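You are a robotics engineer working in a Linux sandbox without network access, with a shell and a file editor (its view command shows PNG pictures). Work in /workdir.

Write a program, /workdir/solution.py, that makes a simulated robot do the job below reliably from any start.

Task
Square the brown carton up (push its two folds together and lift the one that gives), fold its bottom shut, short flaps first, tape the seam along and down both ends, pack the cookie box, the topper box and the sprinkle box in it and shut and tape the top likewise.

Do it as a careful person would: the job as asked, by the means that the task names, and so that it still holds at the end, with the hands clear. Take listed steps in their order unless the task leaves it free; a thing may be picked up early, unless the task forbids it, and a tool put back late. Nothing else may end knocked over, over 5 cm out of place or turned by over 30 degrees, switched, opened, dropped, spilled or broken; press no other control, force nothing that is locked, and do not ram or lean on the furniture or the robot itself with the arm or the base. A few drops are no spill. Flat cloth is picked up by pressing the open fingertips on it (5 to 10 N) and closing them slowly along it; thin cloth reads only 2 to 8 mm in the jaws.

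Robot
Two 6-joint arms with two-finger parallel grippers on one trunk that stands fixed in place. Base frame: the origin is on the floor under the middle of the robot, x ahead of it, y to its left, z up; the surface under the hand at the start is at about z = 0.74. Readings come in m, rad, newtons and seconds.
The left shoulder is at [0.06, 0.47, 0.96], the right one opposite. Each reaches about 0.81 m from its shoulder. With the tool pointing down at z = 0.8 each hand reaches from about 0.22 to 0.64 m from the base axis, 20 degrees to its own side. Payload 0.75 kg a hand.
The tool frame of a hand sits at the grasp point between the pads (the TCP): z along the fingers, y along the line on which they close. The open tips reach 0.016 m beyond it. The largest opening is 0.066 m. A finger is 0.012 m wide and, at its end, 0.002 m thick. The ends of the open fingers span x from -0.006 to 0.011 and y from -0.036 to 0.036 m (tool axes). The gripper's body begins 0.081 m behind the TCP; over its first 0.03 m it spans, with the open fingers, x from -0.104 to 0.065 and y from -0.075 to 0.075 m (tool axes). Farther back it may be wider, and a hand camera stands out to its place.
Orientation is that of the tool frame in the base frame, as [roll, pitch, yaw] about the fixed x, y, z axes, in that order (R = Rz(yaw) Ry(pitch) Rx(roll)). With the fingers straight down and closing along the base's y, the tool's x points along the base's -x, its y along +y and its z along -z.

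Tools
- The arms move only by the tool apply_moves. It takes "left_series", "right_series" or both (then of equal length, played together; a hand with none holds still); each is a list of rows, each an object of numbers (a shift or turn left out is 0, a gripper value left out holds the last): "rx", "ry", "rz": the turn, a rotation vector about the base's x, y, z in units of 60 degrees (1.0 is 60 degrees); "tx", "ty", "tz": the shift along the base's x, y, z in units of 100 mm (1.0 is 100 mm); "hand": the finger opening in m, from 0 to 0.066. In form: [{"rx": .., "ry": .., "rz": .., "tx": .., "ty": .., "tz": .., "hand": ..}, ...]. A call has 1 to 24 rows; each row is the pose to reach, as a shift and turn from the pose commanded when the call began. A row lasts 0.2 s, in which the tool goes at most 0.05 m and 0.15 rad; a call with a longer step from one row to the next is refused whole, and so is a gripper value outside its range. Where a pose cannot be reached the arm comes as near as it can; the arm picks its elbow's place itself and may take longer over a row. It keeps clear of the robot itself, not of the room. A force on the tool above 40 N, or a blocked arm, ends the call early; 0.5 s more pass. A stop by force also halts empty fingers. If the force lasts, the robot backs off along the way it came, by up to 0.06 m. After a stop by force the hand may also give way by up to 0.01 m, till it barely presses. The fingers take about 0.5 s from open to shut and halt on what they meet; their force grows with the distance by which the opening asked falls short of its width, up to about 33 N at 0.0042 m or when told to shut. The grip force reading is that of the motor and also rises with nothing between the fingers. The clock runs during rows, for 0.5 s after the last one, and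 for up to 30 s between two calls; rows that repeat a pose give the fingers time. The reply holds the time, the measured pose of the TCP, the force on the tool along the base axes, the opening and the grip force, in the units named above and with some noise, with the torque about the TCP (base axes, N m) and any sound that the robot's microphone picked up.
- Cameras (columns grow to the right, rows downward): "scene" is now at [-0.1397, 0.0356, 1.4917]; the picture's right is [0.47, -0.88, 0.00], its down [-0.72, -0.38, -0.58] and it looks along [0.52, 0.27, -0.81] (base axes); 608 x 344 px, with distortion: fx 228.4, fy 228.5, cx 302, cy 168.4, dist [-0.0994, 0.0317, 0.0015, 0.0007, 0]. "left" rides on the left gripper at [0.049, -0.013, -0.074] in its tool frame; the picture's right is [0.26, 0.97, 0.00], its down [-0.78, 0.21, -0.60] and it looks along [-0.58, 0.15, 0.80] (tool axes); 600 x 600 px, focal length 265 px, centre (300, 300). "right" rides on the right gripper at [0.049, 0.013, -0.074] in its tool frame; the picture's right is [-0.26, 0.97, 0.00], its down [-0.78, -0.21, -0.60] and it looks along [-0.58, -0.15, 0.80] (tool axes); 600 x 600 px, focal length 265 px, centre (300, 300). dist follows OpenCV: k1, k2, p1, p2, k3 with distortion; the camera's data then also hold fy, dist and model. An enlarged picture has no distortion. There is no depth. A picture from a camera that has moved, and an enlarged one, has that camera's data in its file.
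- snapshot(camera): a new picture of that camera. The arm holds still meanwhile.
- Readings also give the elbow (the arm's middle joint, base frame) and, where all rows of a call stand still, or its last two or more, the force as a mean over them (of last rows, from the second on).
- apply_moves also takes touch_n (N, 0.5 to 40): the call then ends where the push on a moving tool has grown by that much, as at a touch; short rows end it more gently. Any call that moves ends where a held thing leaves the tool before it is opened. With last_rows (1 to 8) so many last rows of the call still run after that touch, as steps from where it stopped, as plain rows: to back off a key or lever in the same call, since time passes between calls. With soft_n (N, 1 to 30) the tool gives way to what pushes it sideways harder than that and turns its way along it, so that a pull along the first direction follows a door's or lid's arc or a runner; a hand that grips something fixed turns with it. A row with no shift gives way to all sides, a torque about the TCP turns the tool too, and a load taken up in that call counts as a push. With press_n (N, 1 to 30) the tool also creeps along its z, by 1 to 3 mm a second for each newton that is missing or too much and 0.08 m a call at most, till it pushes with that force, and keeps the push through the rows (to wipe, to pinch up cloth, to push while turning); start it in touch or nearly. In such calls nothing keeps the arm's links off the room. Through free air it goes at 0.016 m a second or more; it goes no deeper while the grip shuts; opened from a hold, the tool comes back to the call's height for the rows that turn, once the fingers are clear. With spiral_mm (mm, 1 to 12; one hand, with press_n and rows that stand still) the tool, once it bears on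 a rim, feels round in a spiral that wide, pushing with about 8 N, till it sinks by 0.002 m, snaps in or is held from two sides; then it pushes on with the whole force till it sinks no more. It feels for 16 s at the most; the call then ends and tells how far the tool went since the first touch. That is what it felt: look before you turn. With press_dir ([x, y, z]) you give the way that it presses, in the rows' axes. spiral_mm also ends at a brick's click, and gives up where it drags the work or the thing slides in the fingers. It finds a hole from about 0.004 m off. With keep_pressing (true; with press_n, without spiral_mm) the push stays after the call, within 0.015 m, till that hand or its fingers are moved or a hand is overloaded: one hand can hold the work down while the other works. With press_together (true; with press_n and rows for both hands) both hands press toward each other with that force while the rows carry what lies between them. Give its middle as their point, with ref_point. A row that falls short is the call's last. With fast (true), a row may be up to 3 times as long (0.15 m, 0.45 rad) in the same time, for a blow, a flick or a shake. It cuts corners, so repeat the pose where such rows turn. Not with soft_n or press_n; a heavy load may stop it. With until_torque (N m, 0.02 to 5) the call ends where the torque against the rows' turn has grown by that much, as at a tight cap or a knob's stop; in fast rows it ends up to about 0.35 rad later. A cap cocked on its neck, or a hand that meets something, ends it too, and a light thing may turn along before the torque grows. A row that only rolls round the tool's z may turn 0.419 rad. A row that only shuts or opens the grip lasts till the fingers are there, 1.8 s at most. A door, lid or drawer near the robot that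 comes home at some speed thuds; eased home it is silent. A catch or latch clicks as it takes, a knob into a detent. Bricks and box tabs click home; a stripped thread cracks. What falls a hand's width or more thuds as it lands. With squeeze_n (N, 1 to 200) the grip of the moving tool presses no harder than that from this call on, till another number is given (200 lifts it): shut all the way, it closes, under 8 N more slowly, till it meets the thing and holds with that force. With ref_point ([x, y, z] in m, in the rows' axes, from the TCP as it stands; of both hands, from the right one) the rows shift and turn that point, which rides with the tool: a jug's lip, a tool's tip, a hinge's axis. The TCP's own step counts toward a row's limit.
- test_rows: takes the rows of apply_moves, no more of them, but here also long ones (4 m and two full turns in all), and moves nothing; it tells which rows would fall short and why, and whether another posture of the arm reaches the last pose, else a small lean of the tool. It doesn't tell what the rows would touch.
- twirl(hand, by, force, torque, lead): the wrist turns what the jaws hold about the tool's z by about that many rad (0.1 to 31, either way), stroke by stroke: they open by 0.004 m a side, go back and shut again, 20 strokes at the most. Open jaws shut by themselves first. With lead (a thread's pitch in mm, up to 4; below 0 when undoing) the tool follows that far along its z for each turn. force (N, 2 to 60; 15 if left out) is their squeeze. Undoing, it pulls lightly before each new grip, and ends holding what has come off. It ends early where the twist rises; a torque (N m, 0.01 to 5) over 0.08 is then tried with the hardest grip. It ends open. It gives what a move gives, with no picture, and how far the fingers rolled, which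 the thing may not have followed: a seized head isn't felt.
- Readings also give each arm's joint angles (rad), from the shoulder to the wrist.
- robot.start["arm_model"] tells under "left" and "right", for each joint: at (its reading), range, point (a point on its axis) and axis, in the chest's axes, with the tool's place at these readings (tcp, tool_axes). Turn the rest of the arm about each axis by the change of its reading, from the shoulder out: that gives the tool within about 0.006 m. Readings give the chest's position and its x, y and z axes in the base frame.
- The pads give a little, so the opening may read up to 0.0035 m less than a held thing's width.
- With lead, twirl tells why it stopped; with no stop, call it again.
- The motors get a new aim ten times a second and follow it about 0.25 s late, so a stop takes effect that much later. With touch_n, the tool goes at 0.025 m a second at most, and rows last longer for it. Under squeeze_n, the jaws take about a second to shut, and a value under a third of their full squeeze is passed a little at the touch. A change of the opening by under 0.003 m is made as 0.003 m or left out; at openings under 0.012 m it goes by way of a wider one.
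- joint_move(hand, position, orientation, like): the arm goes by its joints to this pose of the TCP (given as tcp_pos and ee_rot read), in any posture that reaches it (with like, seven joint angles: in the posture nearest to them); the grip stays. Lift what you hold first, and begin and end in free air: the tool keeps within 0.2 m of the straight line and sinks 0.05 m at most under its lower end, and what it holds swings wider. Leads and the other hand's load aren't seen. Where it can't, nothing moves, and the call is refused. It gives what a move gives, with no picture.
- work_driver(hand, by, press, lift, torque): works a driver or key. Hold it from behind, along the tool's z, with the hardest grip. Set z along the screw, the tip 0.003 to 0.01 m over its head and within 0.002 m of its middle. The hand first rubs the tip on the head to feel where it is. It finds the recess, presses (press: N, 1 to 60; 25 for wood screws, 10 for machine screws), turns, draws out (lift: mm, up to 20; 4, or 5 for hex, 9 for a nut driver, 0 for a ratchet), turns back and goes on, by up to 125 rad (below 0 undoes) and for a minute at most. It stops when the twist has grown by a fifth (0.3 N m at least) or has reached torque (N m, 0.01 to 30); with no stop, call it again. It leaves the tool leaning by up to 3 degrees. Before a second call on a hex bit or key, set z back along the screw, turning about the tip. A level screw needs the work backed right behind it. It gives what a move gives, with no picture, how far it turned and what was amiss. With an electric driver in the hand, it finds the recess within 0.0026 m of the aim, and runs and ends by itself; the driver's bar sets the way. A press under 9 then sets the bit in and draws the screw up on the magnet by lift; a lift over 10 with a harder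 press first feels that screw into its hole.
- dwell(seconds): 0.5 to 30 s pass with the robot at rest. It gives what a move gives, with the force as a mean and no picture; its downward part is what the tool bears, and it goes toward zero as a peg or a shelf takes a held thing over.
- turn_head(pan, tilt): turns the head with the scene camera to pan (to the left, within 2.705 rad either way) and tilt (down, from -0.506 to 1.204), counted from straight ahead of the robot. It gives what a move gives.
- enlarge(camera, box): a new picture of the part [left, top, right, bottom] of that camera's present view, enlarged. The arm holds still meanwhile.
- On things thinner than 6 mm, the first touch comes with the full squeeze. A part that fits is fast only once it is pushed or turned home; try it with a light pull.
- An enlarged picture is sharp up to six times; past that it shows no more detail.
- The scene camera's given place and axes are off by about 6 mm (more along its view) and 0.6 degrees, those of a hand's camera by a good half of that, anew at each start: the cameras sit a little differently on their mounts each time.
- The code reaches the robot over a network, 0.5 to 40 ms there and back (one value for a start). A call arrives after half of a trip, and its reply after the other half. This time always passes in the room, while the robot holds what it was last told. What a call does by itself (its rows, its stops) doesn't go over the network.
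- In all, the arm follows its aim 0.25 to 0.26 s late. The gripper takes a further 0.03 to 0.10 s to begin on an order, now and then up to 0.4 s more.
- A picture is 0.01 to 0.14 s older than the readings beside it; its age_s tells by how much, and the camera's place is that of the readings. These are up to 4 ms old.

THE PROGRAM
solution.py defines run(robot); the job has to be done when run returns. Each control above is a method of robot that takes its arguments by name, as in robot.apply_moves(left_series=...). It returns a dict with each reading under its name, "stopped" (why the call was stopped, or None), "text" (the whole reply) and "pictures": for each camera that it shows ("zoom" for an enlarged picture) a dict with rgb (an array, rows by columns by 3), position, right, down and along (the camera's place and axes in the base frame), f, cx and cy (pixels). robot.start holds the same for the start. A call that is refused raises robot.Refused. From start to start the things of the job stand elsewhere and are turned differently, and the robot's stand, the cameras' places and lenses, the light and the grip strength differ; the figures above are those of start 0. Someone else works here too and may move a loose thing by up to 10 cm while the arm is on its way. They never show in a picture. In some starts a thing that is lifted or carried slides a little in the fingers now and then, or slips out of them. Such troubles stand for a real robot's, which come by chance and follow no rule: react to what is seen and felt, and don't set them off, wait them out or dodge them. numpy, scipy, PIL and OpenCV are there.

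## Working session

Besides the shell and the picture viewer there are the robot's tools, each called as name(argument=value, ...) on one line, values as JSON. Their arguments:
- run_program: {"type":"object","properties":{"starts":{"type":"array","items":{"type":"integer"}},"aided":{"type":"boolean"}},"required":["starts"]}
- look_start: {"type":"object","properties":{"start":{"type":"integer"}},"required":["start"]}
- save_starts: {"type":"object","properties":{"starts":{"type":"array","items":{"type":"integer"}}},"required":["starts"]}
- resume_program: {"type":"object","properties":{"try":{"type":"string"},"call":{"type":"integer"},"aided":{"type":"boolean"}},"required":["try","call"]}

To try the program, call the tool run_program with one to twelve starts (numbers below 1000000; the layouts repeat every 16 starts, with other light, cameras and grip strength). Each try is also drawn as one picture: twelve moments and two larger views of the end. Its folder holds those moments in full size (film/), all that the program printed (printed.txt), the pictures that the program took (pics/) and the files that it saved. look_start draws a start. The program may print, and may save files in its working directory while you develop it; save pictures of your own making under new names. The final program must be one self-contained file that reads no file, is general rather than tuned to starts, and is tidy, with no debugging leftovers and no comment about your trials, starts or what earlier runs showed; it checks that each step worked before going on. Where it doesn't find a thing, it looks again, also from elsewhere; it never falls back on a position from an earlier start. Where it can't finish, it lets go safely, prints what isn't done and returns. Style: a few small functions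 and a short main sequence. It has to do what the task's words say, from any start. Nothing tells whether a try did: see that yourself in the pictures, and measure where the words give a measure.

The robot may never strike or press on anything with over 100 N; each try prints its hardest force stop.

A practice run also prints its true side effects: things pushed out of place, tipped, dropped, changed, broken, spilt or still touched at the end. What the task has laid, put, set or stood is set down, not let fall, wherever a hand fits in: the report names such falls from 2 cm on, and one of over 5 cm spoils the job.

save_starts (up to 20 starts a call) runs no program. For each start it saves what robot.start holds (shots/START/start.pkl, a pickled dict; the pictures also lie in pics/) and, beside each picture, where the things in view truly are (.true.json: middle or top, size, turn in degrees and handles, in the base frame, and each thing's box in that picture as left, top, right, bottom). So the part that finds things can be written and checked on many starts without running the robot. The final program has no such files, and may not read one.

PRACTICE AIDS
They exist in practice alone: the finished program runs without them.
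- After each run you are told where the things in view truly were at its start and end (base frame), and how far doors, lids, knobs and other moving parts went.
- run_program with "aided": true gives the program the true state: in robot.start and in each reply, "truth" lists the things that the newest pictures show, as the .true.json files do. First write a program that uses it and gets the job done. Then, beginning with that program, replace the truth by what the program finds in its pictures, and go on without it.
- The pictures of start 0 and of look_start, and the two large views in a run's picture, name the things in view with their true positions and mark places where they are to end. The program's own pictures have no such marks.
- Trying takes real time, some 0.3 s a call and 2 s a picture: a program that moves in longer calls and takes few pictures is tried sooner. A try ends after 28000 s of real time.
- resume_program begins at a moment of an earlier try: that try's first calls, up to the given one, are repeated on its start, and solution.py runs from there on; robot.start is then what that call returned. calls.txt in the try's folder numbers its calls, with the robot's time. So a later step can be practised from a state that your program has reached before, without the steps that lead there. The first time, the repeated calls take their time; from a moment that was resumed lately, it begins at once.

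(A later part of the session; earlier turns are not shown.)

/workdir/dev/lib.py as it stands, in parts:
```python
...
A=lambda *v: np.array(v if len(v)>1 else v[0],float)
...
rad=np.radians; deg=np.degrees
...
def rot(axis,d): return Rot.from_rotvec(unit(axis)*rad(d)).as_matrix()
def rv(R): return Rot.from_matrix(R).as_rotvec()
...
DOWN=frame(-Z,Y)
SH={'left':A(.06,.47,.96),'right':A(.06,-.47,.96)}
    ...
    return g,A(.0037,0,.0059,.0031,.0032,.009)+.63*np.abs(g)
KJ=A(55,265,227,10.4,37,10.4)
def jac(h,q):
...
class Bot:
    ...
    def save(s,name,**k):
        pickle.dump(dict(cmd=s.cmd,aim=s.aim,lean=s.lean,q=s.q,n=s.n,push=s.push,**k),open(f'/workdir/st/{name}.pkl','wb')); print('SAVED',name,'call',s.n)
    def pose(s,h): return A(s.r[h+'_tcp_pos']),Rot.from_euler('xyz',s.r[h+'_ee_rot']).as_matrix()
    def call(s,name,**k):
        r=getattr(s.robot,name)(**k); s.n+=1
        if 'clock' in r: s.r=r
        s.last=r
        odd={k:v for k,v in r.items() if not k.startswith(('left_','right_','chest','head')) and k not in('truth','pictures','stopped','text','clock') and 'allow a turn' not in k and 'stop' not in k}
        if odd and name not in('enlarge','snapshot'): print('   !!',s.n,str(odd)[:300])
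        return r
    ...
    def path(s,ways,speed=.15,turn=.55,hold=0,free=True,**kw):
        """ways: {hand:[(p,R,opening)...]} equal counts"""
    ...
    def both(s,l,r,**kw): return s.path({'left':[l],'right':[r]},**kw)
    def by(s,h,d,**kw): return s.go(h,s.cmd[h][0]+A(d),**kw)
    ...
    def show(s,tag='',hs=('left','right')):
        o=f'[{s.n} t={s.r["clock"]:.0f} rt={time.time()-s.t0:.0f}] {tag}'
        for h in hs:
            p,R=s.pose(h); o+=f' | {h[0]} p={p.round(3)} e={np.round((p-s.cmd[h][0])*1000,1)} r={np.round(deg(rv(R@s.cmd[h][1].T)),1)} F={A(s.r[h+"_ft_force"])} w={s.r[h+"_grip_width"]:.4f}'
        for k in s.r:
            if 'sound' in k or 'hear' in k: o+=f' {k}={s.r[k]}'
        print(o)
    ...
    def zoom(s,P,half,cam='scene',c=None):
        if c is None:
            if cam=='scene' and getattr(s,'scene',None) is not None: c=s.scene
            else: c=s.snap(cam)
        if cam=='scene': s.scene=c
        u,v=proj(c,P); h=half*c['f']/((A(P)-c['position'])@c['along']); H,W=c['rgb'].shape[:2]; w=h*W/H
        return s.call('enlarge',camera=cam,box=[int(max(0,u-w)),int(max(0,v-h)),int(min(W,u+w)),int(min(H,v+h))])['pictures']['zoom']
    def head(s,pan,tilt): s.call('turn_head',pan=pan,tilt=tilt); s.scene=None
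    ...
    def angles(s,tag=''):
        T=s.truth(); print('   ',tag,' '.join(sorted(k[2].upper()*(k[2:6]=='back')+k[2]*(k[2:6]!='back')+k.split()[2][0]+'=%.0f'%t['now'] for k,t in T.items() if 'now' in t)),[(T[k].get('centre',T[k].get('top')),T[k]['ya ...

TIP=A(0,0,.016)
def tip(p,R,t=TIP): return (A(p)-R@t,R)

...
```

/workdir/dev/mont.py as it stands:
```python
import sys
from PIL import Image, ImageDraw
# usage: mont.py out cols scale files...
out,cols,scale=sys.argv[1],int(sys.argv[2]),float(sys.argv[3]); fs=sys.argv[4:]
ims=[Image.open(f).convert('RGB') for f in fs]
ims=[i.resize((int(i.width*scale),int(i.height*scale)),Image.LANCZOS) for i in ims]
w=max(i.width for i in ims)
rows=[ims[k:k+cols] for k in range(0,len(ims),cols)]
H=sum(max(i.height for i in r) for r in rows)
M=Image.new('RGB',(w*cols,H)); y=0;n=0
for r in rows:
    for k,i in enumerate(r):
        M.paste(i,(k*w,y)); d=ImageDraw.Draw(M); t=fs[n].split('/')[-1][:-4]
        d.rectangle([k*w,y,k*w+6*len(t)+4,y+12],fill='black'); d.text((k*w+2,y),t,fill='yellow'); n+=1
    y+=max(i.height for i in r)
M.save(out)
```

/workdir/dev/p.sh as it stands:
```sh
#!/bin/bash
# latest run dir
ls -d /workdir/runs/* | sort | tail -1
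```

View /workdir/v/a.png

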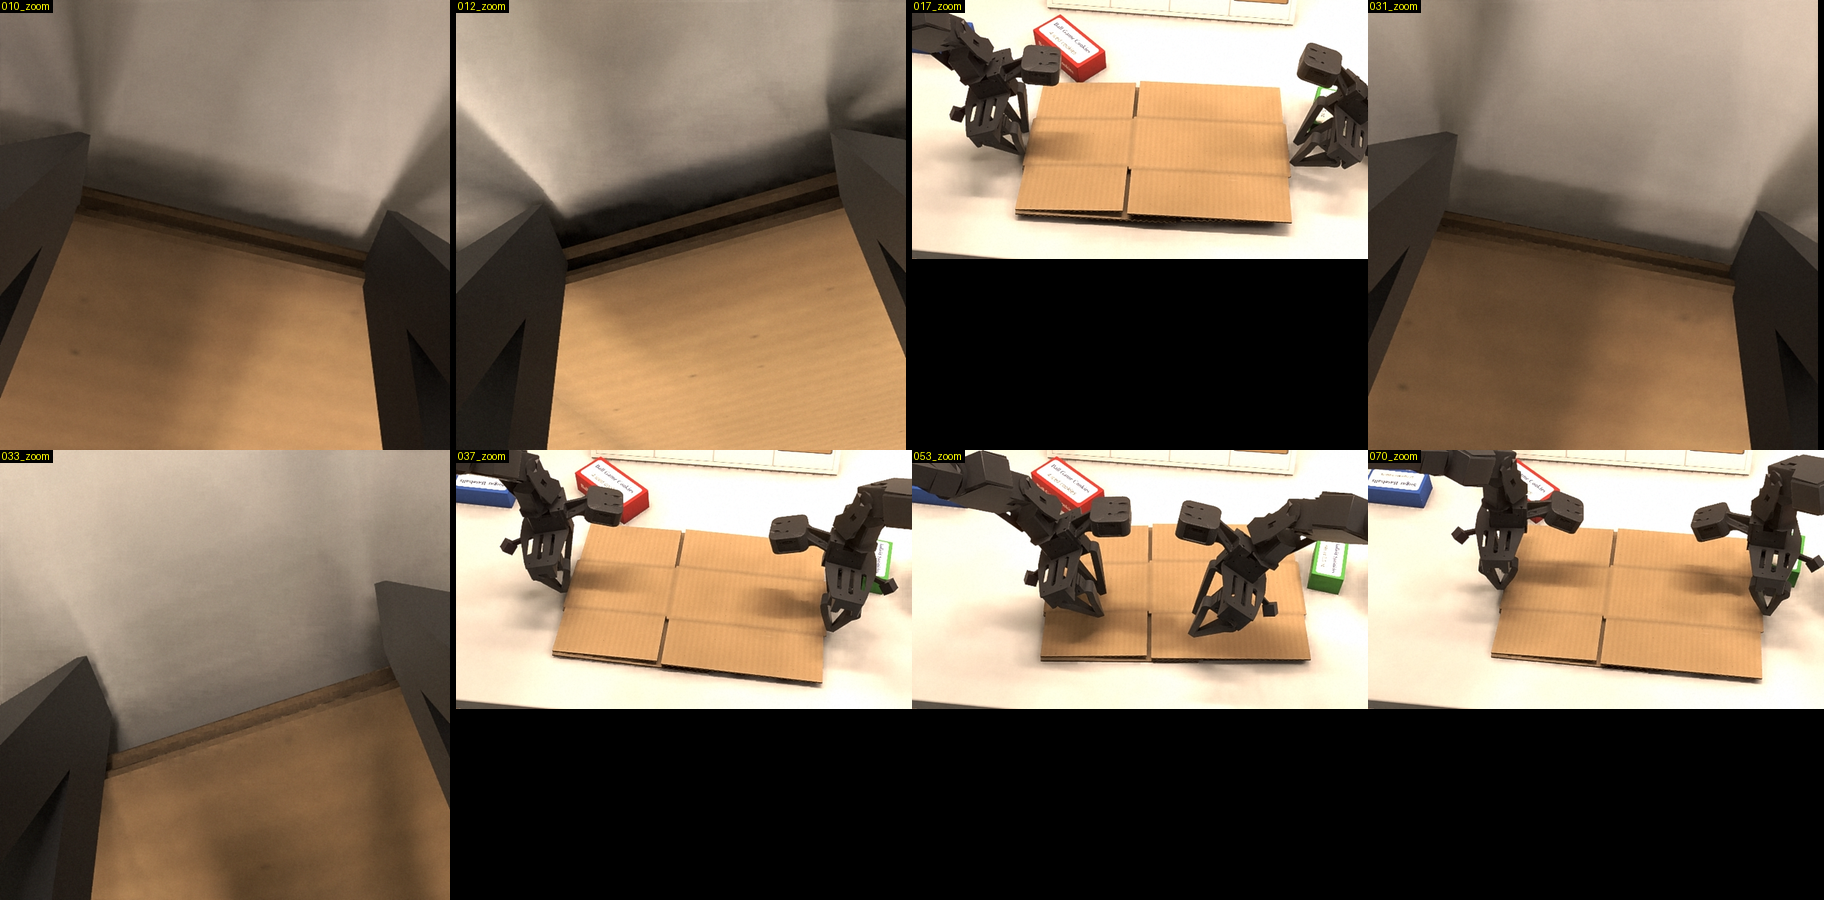

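```bash
cd /workdir; python3 - <<'E'
s=open('dev/lib.py').read()
s=s.replace("KJ=A(55,265,227,10.4,37,10.4)","KJ=A(90,300,250,40,70,20)")
s=s.replace("        o=f'[{s.n} t=","        s.log.append((tag,dict(s.aim),dict(s.push),{k:v for k,v in s.r.items() if k not in('pictures','truth','text')})); pickle.dump(s.log,open('log.pkl','wb'))\n        o=f'[{s.n} t=")
s=s.replace("""r={np.round(deg(rv(R@s.cmd[h][1].T)),1)} F={A(s.r[h+"_ft_force"])} w={s.r[h+"_grip_width"]:.4f}'""","""r={np.round(deg(rv(R@s.cmd[h][1].T))).astype(int)} F={A(s.r[h+"_ft_force"]).round().astype(int)} w={s.r[h+"_grip_width"]*1000:.1f}'""")
s=s.replace("e={np.round((p-s.cmd[h][0])*1000,1)}","e={np.round((p-s.cmd[h][0])*1000).astype(int)}")
open('dev/lib.py','w').write(s)
E
cat > solution.py <<'E'
import sys; sys.path.insert(0,'/workdir/dev')
from lib import *
def run(robot):
    b=Bot(robot); b.head(0.1,.95)
    C=A(.423,.07,.8); x=.423; yl=.25; yr=-.12
    def look(tag): b.show(tag); b.zoom(C,.17); b.angles()
    RL=rot(X,-45)@DOWN; RR=rot(X,40)@DOWN
    P=lambda y,z,R:tip((x,y,z),R)
    b.both(P(yl+.012,.84,RL)+(0,),P(yr-.012,.84,RR)+(0,),speed=.22)
    b.both(P(yl+.012,.765,RL),P(yr-.012,.765,RR)); b.show('above')
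    b.both(P(yl+.012,.738,RL),P(yr-.012,.738,RR),free=False); b.show('down')
    zl,zr=[(b.pose(h)[0]+b.pose(h)[1]@TIP)[2] for h in SH]; print(zl,zr); zl+=.001; zr+=.007
    b.both(P(yl+.012,zl,RL),P(yr-.012,zr,RR),free=False)
    b.both(P(yl-.002,zl,RL),P(yr+.002,zr,RR),speed=.05,free=False); b.show('in')
    for F in (6,12,18):
        b.both((None,None,None,(0,-F,0)),(None,None,None,(0,F,0)),free=False); b.show(F); b.angles()
        if F==6:
            for h in SH: b.zoom(b.pose(h)[0]+b.pose(h)[1]@TIP,.03,h)
    for a,F in ((7,18),(14,12),(25,8)):
        t=rad(a); b.both((None,None,None,(0,-F,0)),P(yr+.002+.15*(1-np.cos(t)),zr-.005+.15*np.sin(t),RR)+(None,(0,F,0)),speed=.04,free=False); look(f'arc{a}')
    b.save('open25',zl=zl,zr=zr)
E
```

```text
(no output)
```

run_program(starts=[11], aided=true)

```text
start 11: the program ran to its end; ended at 13 s after 20 calls; force stops 0; side effects: order carton is still touched; order carton right is still touched; order carton back is still touched; picture: runs/011_start11/film.png
truly, at the start (base frame, m): cookie box middle [0.619, 0.215, 0.759], turned -132.0 degrees; brown carton inside top [0.381, 0.14, 0.818], turned -90.0 degrees; topper box middle [0.625, 0.426, 0.757], turned 88.0 degrees; sprinkle box middle [0.505, -0.179, 0.758], turned 169.0 degrees; brown carton back bottom flap middle [0.337, -0.01, 0.751], turned to 0.0 degrees (shut 90.0, open 0.0); brown carton back wall middle [0.423, -0.01, 0.751], turned to 178.0 degrees (shut 90.0, open 0.0); brown carton front bottom flap middle [0.337, 0.14, 0.742], turned to 0.0 degrees (shut 90.0, open 0.0); brown carton left bottom flap middle [0.341, 0.175, 0.748], turned to 0.0 degrees (shut 90.0, open 0.0); brown carton back top flap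 middle [0.509, -0.01, 0.751], turned to 0.0 degrees (shut 90.0, open 0.0); brown carton left wall middle [0.423, 0.175, 0.748], turned to 2.0 degrees (shut 90.0, open 0.0); brown carton front top flap middle [0.509, 0.14, 0.742], turned to 0.0 degrees (shut 90.0, open 0.0); brown carton left top flap middle [0.505, 0.175, 0.748], turned to 0.0 degrees (shut 90.0, open 0.0); red tape gun middle [0.452, -0.321, 0.769], turned 10.0 degrees
truly, at the end (base frame, m): brown carton middle [0.425, 0.14, 0.743], turned -90.0 degrees; cookie box middle [0.619, 0.215, 0.759], turned -132.0 degrees; brown carton inside top [0.383, 0.139, 0.82], turned -90.0 degrees; topper box middle [0.625, 0.426, 0.757], turned 88.0 degrees; sprinkle box middle [0.505, -0.179, 0.758], turned 169.0 degrees; brown carton left wall middle [0.425, 0.183, 0.781], turned to 27.0 degrees (shut 90.0, open 0.0); brown carton right wall middle [0.427, -0.038, 0.775], turned to 27.0 degrees (shut 90.0, open 0.0); brown carton left top flap middle [0.507, 0.184, 0.781], turned to 0.0 degrees (shut 90.0, open 0.0); brown carton left bottom flap middle [0.342, 0.183, 0.781], turned to 0.0 degrees (shut 90.0, open 0.0); brown carton right top flap middle [0.509, -0.037, 0.775], turned to 0.0 degrees (shut 90.0, open 0.0); brown carton back wall middle [0.426, 0.005, 0.813], turned to 153.0 degrees (shut 90.0, open 0.0); brown carton right bottom flap middle [0.344, -0.039, 0.775], turned to -0.0 degrees (shut 90.0, open 0.0); brown carton back top flap middle [0.513, 0.006, 0.813], turned to 0.0 degrees (shut 90.0, open 0.0); brown carton front top flap middle [0.512, 0.141, 0.743], turned to 0.5 degrees (shut 90.0, open 0.0); brown carton front bottom flap middle [0.339, 0.139, 0.743], turned to 0.0 degrees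 (shut 90.0, open 0.0); brown carton back bottom flap middle [0.34, 0.005, 0.813], turned to 0.0 degrees (shut 90.0, open 0.0)
truly, parts that move: brown carton back bottom flap turns from 90 (shut) to 0 (open) degrees: 0 at the start, 0 to 0 on the way, 0 at the end; brown carton back wall turns from 90 (shut) to 0 (open) degrees: 178 at the start, 153 to 178 on the way, 153 at the end; brown carton front bottom flap turns from 90 (shut) to 0 (open) degrees: 0 at the start, 0 to 0 on the way, 0 at the end; brown carton left bottom flap turns from 90 (shut) to 0 (open) degrees: 0 at the start, 0 to 0 on the way, 0 at the end; brown carton back top flap turns from 90 (shut) to 0 (open) degrees: 0 at the start, 0 to 0 on the way, 0 at the end; brown carton left wall turns from 90 (shut) to 0 (open) degrees: 2 at the start, 2 to 27 on the way, 27 at the end; brown carton front top flap turns from 90 (shut) to 0 (open) degrees: 0 at the start, 0 to 0.5 on the way, 0.5 at the end; brown carton left top flap turns from 90 (shut) to 0 (open) degrees: 0 at the start, 0 to 0 on the way, 0 at the end
[3 t=5 rt=8] above | l p=[0.424 0.273 0.777] e=[1 0 1] r=[0 0 0] F=[-3  0  2] w=0.0 | r p=[ 0.425 -0.143  0.779] e=[2 0 2] r=[0 0 0] F=[-4 -3  0] w=0.0
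[4 t=5 rt=9] down | l p=[0.425 0.273 0.754] e=[2 0 4] r=[0 0 0] F=[-8  4 12] w=0.0 | r p=[ 0.427 -0.141  0.751] e=[4 1 1] r=[ 0 -1  0] F=[-4 -3  5] w=0.0
0.7422452634680842 0.7388003732296442
[6 t=7 rt=13] in | l p=[0.426 0.264 0.754] e=[3 4 0] r=[0 0 1] F=[-2  4  1] w=0.0 | r p=[ 0.429 -0.131  0.758] e=[ 6 -2 -1] r=[ 0 -1 -1] F=[-4 -5  3] w=0.0
[7 t=8 rt=15] 6 | l p=[0.427 0.263 0.755] e=[4 4 0] r=[0 0 1] F=[ 0 10  1] w=0.0 | r p=[ 0.429 -0.13   0.757] e=[ 6 -2 -1] r=[ 0 -1 -1] F=[ -3 -13   2] w=0.0
     Bb=0 Bt=0 Bw=178 fb=0 ft=0 lb=0 lt=0 lw=2 [([0.382, 0.14, 0.819], -90.0, None)]
[12 t=9 rt=22] 12 | l p=[0.427 0.263 0.755] e=[4 4 0] r=[0 0 1] F=[ 0 15  0] w=0.0 | r p=[ 0.43  -0.13   0.758] e=[ 7 -2  0] r=[ 0  0 -1] F=[ -2 -15   3] w=0.0
     Bb=0 Bt=0 Bw=178 fb=0 ft=0 lb=0 lt=0 lw=2 rb=-0 rw=2 [([0.424, 0.141, 0.743], -90.0, 0), ([0.383, 0.14, 0.82], -90.0, None)]
[13 t=10 rt=25] 18 | l p=[0.427 0.263 0.755] e=[4 3 0] r=[0 0 1] F=[-2 21  0] w=0.0 | r p=[ 0.43  -0.13   0.758] e=[ 7 -1  0] r=[ 0  0 -1] F=[ -2 -21   2] w=0.0
     Bb=0 Bt=0 Bw=178 fb=0 ft=0 lb=0 lt=0 lw=2 rb=-0 rw=2 [([0.424, 0.141, 0.743], -90.0, 0), ([0.382, 0.14, 0.82], -90.0, None)]
[14 t=11 rt=28] arc7 | l p=[0.427 0.262 0.755] e=[4 3 1] r=[0 0 1] F=[-3 19  1] w=0.0 | r p=[ 0.431 -0.128  0.773] e=[ 8 -1  2] r=[ 1  0 -1] F=[  4 -16  -4] w=0.0
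     Bb=0 Bt=0 Bw=172 fb=0 ft=0 lb=0 lt=0 lw=8 rb=-0 rw=8 [([0.425, 0.141, 0.743], -89.0, 1), ([0.383, 0.14, 0.82], -89.0, None)]
[17 t=12 rt=35] arc14 | l p=[0.428 0.262 0.756] e=[5 2 1] r=[0 0 1] F=[-2 14  1] w=0.0 | r p=[ 0.431 -0.127  0.791] e=[ 8 -3  1] r=[ 1  0 -1] F=[  0 -14  -2] w=0.0
     Bb=0 Bt=0 Bw=165 fb=0 ft=0 lb=0 lt=0 lw=15 rb=-0 rw=15 [([0.425, 0.14, 0.743], -90.0, 1), ([0.383, 0.138, 0.82], -90.0, None)]
[19 t=13 rt=41] arc25 | l p=[0.428 0.262 0.756] e=[5 3 1] r=[0 0 1] F=[-2  8  0] w=0.0 | r p=[ 0.432 -0.115  0.821] e=[ 9 -1  4] r=[ 1  0 -1] F=[ 0 -8 -1] w=0.0
     Bb=0 Bt=0 Bw=153 fb=0 ft=0 lb=0 lt=0 lw=27 rb=-0 rt=0 rw=27 [([0.425, 0.14, 0.743], -90.0, 1), ([0.383, 0.139, 0.82], -90.0, None)]
SAVED open25 call 20
```

```bash
cd /workdir; D=$(dev/p.sh); head -4 $D/printed.txt | cut -c1-200; python3 dev/mont.py v/a.png 3 .8 $(ls $D/pics/*zoom.png)
```

```text
[3 t=5 rt=8] above | l p=[0.424 0.273 0.777] e=[1 0 1] r=[0 0 0] F=[-3  0  2] w=0.0 | r p=[ 0.425 -0.143  0.779] e=[2 0 2] r=[0 0 0] F=[-4 -3  0] w=0.0
[4 t=5 rt=9] down | l p=[0.425 0.273 0.754] e=[2 0 4] r=[0 0 0] F=[-8  4 12] w=0.0 | r p=[ 0.427 -0.141  0.751] e=[4 1 1] r=[ 0 -1  0] F=[-4 -3  5] w=0.0
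0.7422452634680842 0.7388003732296442
[6 t=7 rt=13] in | l p=[0.426 0.264 0.754] e=[3 4 0] r=[0 0 1] F=[-2  4  1] w=0.0 | r p=[ 0.429 -0.131  0.758] e=[ 6 -2 -1] r=[ 0 -1 -1] F=[-4 -5  3] w=0.0
```

View /workdir/v/a.png

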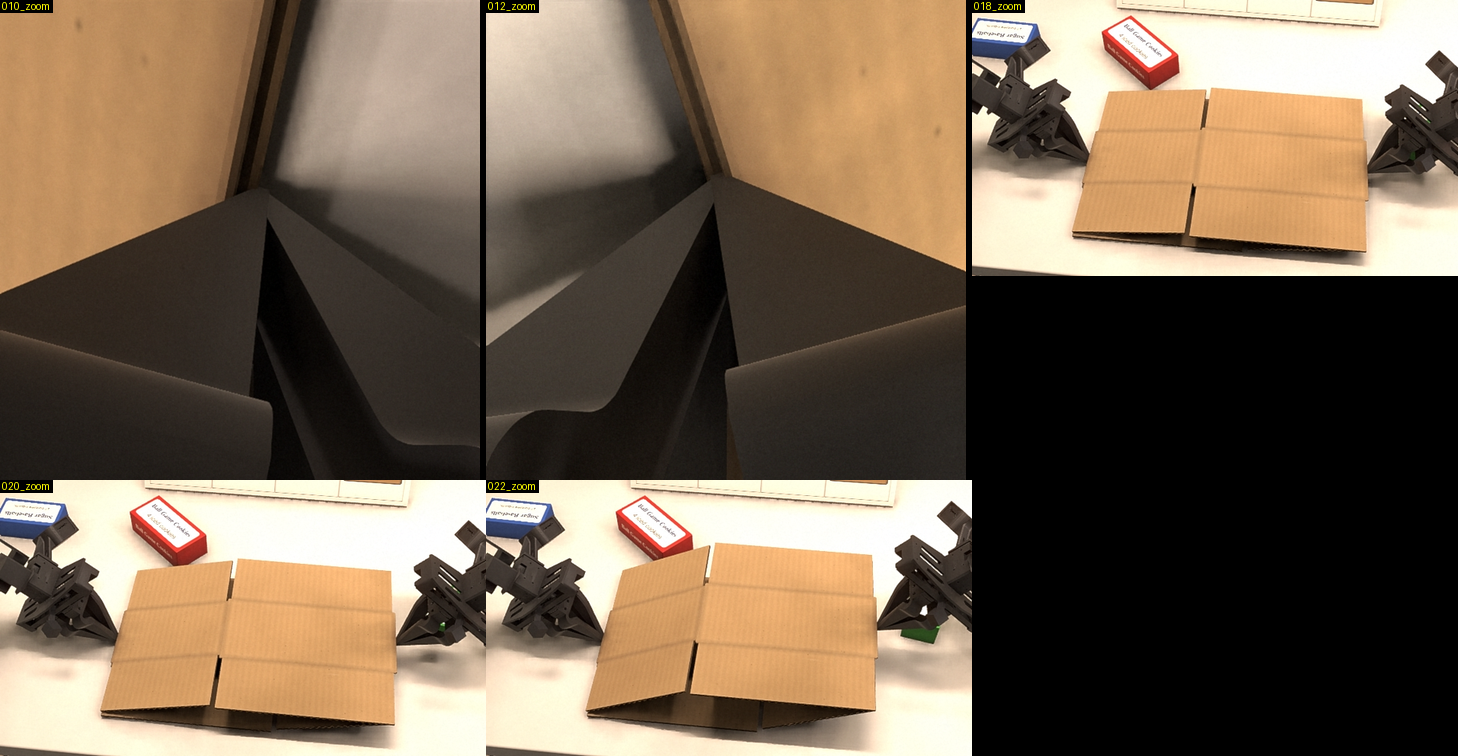

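```bash
cd /workdir
cat > solution.py <<'E'
import sys; sys.path.insert(0,'/workdir/dev')
from lib import *
def run(robot):
    b=Bot(robot,'/workdir/st/open25.pkl'); zl,zr=b.zl,b.zr
    C=A(.423,.1,.82); x=.423; yl=.25; yr=-.12
    def look(tag): b.show(tag); b.zoom(C,.17); b.angles()
    RL=rot(X,-45)@DOWN; RR=rot(X,40)@DOWN
    P=lambda y,z,R:tip((x,y,z),R)
    def arc(*As):
        W=[];V=[]
        for a,F in As:
            t=rad(a); V.append((None,None,None,(0,-F,0))); W.append(P(yr+.002+.15*(1-np.cos(t)),zr-.005+.15*np.sin(t),RR)+(None,(0,F,0)))
        b.path({'left':V,'right':W},speed=.06,free=False); look(f'arc{a}')
    arc((35,5),(45,3)); arc((55,2),(65,1),(75,0)); arc((85,0),(95,0)); b.save('open95',zl=zl,zr=zr)
    b.by('right',(0,-.02,.02),free=False); look('back')
    b.by('right',(0,-.06,.02),free=False); look('back')
    b.call('dwell',seconds=5); look('later')
E
```

```text
(no output)
```

resume_program(try="runs/011_start11", call=20, aided=true)

```text
start 11: the program ran to its end; ended at 27 s after 13 calls; force stops 0; side effects: order carton is still touched; picture: runs/012_start11/film.png
truly, at the start (base frame, m): cookie box middle [0.619, 0.215, 0.759], turned -132.0 degrees; brown carton inside top [0.381, 0.14, 0.818], turned -90.0 degrees; topper box middle [0.625, 0.426, 0.757], turned 88.0 degrees; sprinkle box middle [0.505, -0.179, 0.758], turned 169.0 degrees; brown carton back bottom flap middle [0.337, -0.01, 0.751], turned to 0.0 degrees (shut 90.0, open 0.0); brown carton back wall middle [0.423, -0.01, 0.751], turned to 178.0 degrees (shut 90.0, open 0.0); brown carton front bottom flap middle [0.337, 0.14, 0.742], turned to 0.0 degrees (shut 90.0, open 0.0); brown carton left bottom flap middle [0.341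, 0.175, 0.748], turned to 0.0 degrees (shut 90.0, open 0.0); brown carton back top flap middle [0.509, -0.01, 0.751], turned to 0.0 degrees (shut 90.0, open 0.0); brown carton left wall middle [0.423, 0.175, 0.748], turned to 2.0 degrees (shut 90.0, open 0.0); brown carton front top flap middle [0.509, 0.14, 0.742], turned to 0.0 degrees (shut 90.0, open 0.0); brown carton left top flap middle [0.505, 0.175, 0.748], turned to 0.0 degrees (shut 90.0, open 0.0); red tape gun middle [0.452, -0.321, 0.769], turned 10.0 degrees
truly, at the end (base frame, m): brown carton middle [0.421, 0.137, 0.742], turned -91.0 degrees; cookie box middle [0.619, 0.215, 0.759], turned -132.0 degrees; brown carton inside top [0.379, 0.138, 0.818], turned -91.0 degrees; topper box middle [0.625, 0.426, 0.757], turned 88.0 degrees; sprinkle box middle [0.505, -0.179, 0.758], turned 169.0 degrees; brown carton left wall middle [0.422, 0.185, 0.786], turned to 33.0 degrees (shut 90.0, open 0.0); brown carton left top flap middle [0.504, 0.183, 0.786], turned to 0.0 degrees (shut 90.0, open 0.0); brown carton left bottom flap middle [0.34, 0.187, 0.786], turned to 0.0 degrees (shut 90.0, open 0.0); brown carton back wall middle [0.418, 0.011, 0.827], turned to 147.0 degrees (shut 90.0, open 0.0); brown carton back top flap middle [0.504, 0.009, 0.827], turned to 0.0 degrees (shut 90.0, open 0.0); brown carton front bottom flap middle [0.335, 0.139, 0.742], turned to 0.0 degrees (shut 90.0, open 0.0); brown carton right wall middle [0.417, -0.037, 0.783], turned to 33.0 degrees (shut 90.0, open 0.0); brown carton back bottom flap middle [0.332, 0.013, 0.827], turned to 0.0 degrees (shut 90.0, open 0.0); brown carton right top flap middle [0.499, -0.039, 0.783], turned to 0.0 degrees (shut 90.0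, open 0.0); brown carton right bottom flap middle [0.335, -0.035, 0.783], turned to -0.0 degrees (shut 90.0, open 0.0); red tape gun middle [0.452, -0.321, 0.769], turned 10.0 degrees
truly, parts that move: brown carton back bottom flap turns from 90 (shut) to 0 (open) degrees: 0 at the start, 0 to 0 on the way, 0 at the end; brown carton back wall turns from 90 (shut) to 0 (open) degrees: 178 at the start, 85.7 to 178 on the way, 147 at the end; brown carton front bottom flap turns from 90 (shut) to 0 (open) degrees: 0 at the start, 0 to 0.1 on the way, 0 at the end; brown carton left bottom flap turns from 90 (shut) to 0 (open) degrees: 0 at the start, 0 to 0 on the way, 0 at the end; brown carton back top flap turns from 90 (shut) to 0 (open) degrees: 0 at the start, 0 to 0 on the way, 0 at the end; brown carton left wall turns from 90 (shut) to 0 (open) degrees: 2 at the start, 2 to 94.3 on the way, 33 at the end; brown carton front top flap turns from 90 (shut) to 0 (open) degrees: 0 at the start, 0 to 0.5 on the way, 0.5 at the end; brown carton left top flap turns from 90 (shut) to 0 (open) degrees: 0 at the start, 0 to 0 on the way, 0 at the end
[21 t=15 rt=5] arc45 | l p=[0.428 0.262 0.756] e=[5 3 1] r=[0 0 1] F=[-3  4  0] w=0.0 | r p=[ 0.429 -0.086  0.862] e=[ 6 -2  3] r=[ 1 -1 -1] F=[ 0 -4 -1] w=0.0
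     Bb=0 Bt=0 Bw=135 fb=0 lb=0 lt=0 lw=45 rb=-0 rt=0 rw=45 [([0.424, 0.139, 0.742], -90.0, 0), ([0.382, 0.139, 0.819], -90.0, None)]
[24 t=18 rt=13] arc75 | l p=[0.428 0.262 0.754] e=[5 3 0] r=[0 0 1] F=[-2  3  0] w=0.0 | r p=[ 0.431 -0.019  0.903] e=[ 8 -2  5] r=[ 0  0 -1] F=[-5 -6  4] w=0.0
     Bb=0 Bt=0 Bw=105 fb=0 lb=0 lt=0 lw=75 rb=-0 rt=0 rw=75 [([0.425, 0.139, 0.742], -89.0, 0), ([0.383, 0.138, 0.819], -89.0, None)]
[26 t=19 rt=19] arc95 | l p=[0.428 0.264 0.754] e=[5 4 0] r=[0 0 1] F=[-1  4 -1] w=0.0 | r p=[0.432 0.031 0.909] e=[ 9 -3  7] r=[ 1 -1 -1] F=[-7 -9  3] w=0.0
     Bb=0 Bt=0 Bw=86 fb=0 ft=0 lb=0 lt=0 lw=94 rb=-0 rt=0 rw=94 [([0.426, 0.138, 0.743], -89.0, 1), ([0.384, 0.137, 0.82], -89.0, None)]
SAVED open95 call 27
[28 t=20 rt=22] back | l p=[0.427 0.262 0.754] e=[4 2 0] r=[0 0 1] F=[-1  1  0] w=0.0 | r p=[0.425 0.014 0.92 ] e=[ 2 -1 -2] r=[0 0 0] F=[5 4 0] w=0.0
     Bb=0 Bt=0 Bw=95 fb=0 lb=0 lt=0 lw=85 rb=-0 rt=0 rw=85 [([0.422, 0.137, 0.747], -91.0, 3), ([0.38, 0.142, 0.824], -91.0, None)]
[30 t=21 rt=25] back | l p=[0.426 0.26  0.755] e=[3 0 0] r=[0 0 0] F=[-1  1  0] w=0.0 | r p=[ 0.423 -0.044  0.94 ] e=[ 0  1 -3] r=[0 0 0] F=[ 5  5 -1] w=0.0
     Bb=0 Bt=0 Bw=147 fb=0 lb=0 lt=0 lw=33 rb=-0 rt=0 rw=33 [([0.421, 0.137, 0.742], -91.0, 0), ([0.379, 0.138, 0.818], -91.0, None)]
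[32 t=27 rt=35] later | l p=[0.426 0.259 0.755] e=[3 0 0] r=[0 0 0] F=[0 0 0] w=0.0 | r p=[ 0.423 -0.046  0.94 ] e=[ 0  0 -3] r=[0 0 0] F=[ 5  4 -1] w=0.0
     Bb=0 Bt=0 Bw=147 fb=0 lb=0 lt=0 lw=33 rb=-0 rt=0 rw=33 [([0.421, 0.137, 0.742], -91.0, 0), ([0.379, 0.138, 0.818], -91.0, None)]
```

```bash
cd /workdir; D=$(dev/p.sh); echo $D; python3 dev/mont.py v/a.png 3 .8 $(ls $D/pics/*zoom.png | tail -6)
```

```text
/workdir/runs/012_start11
```

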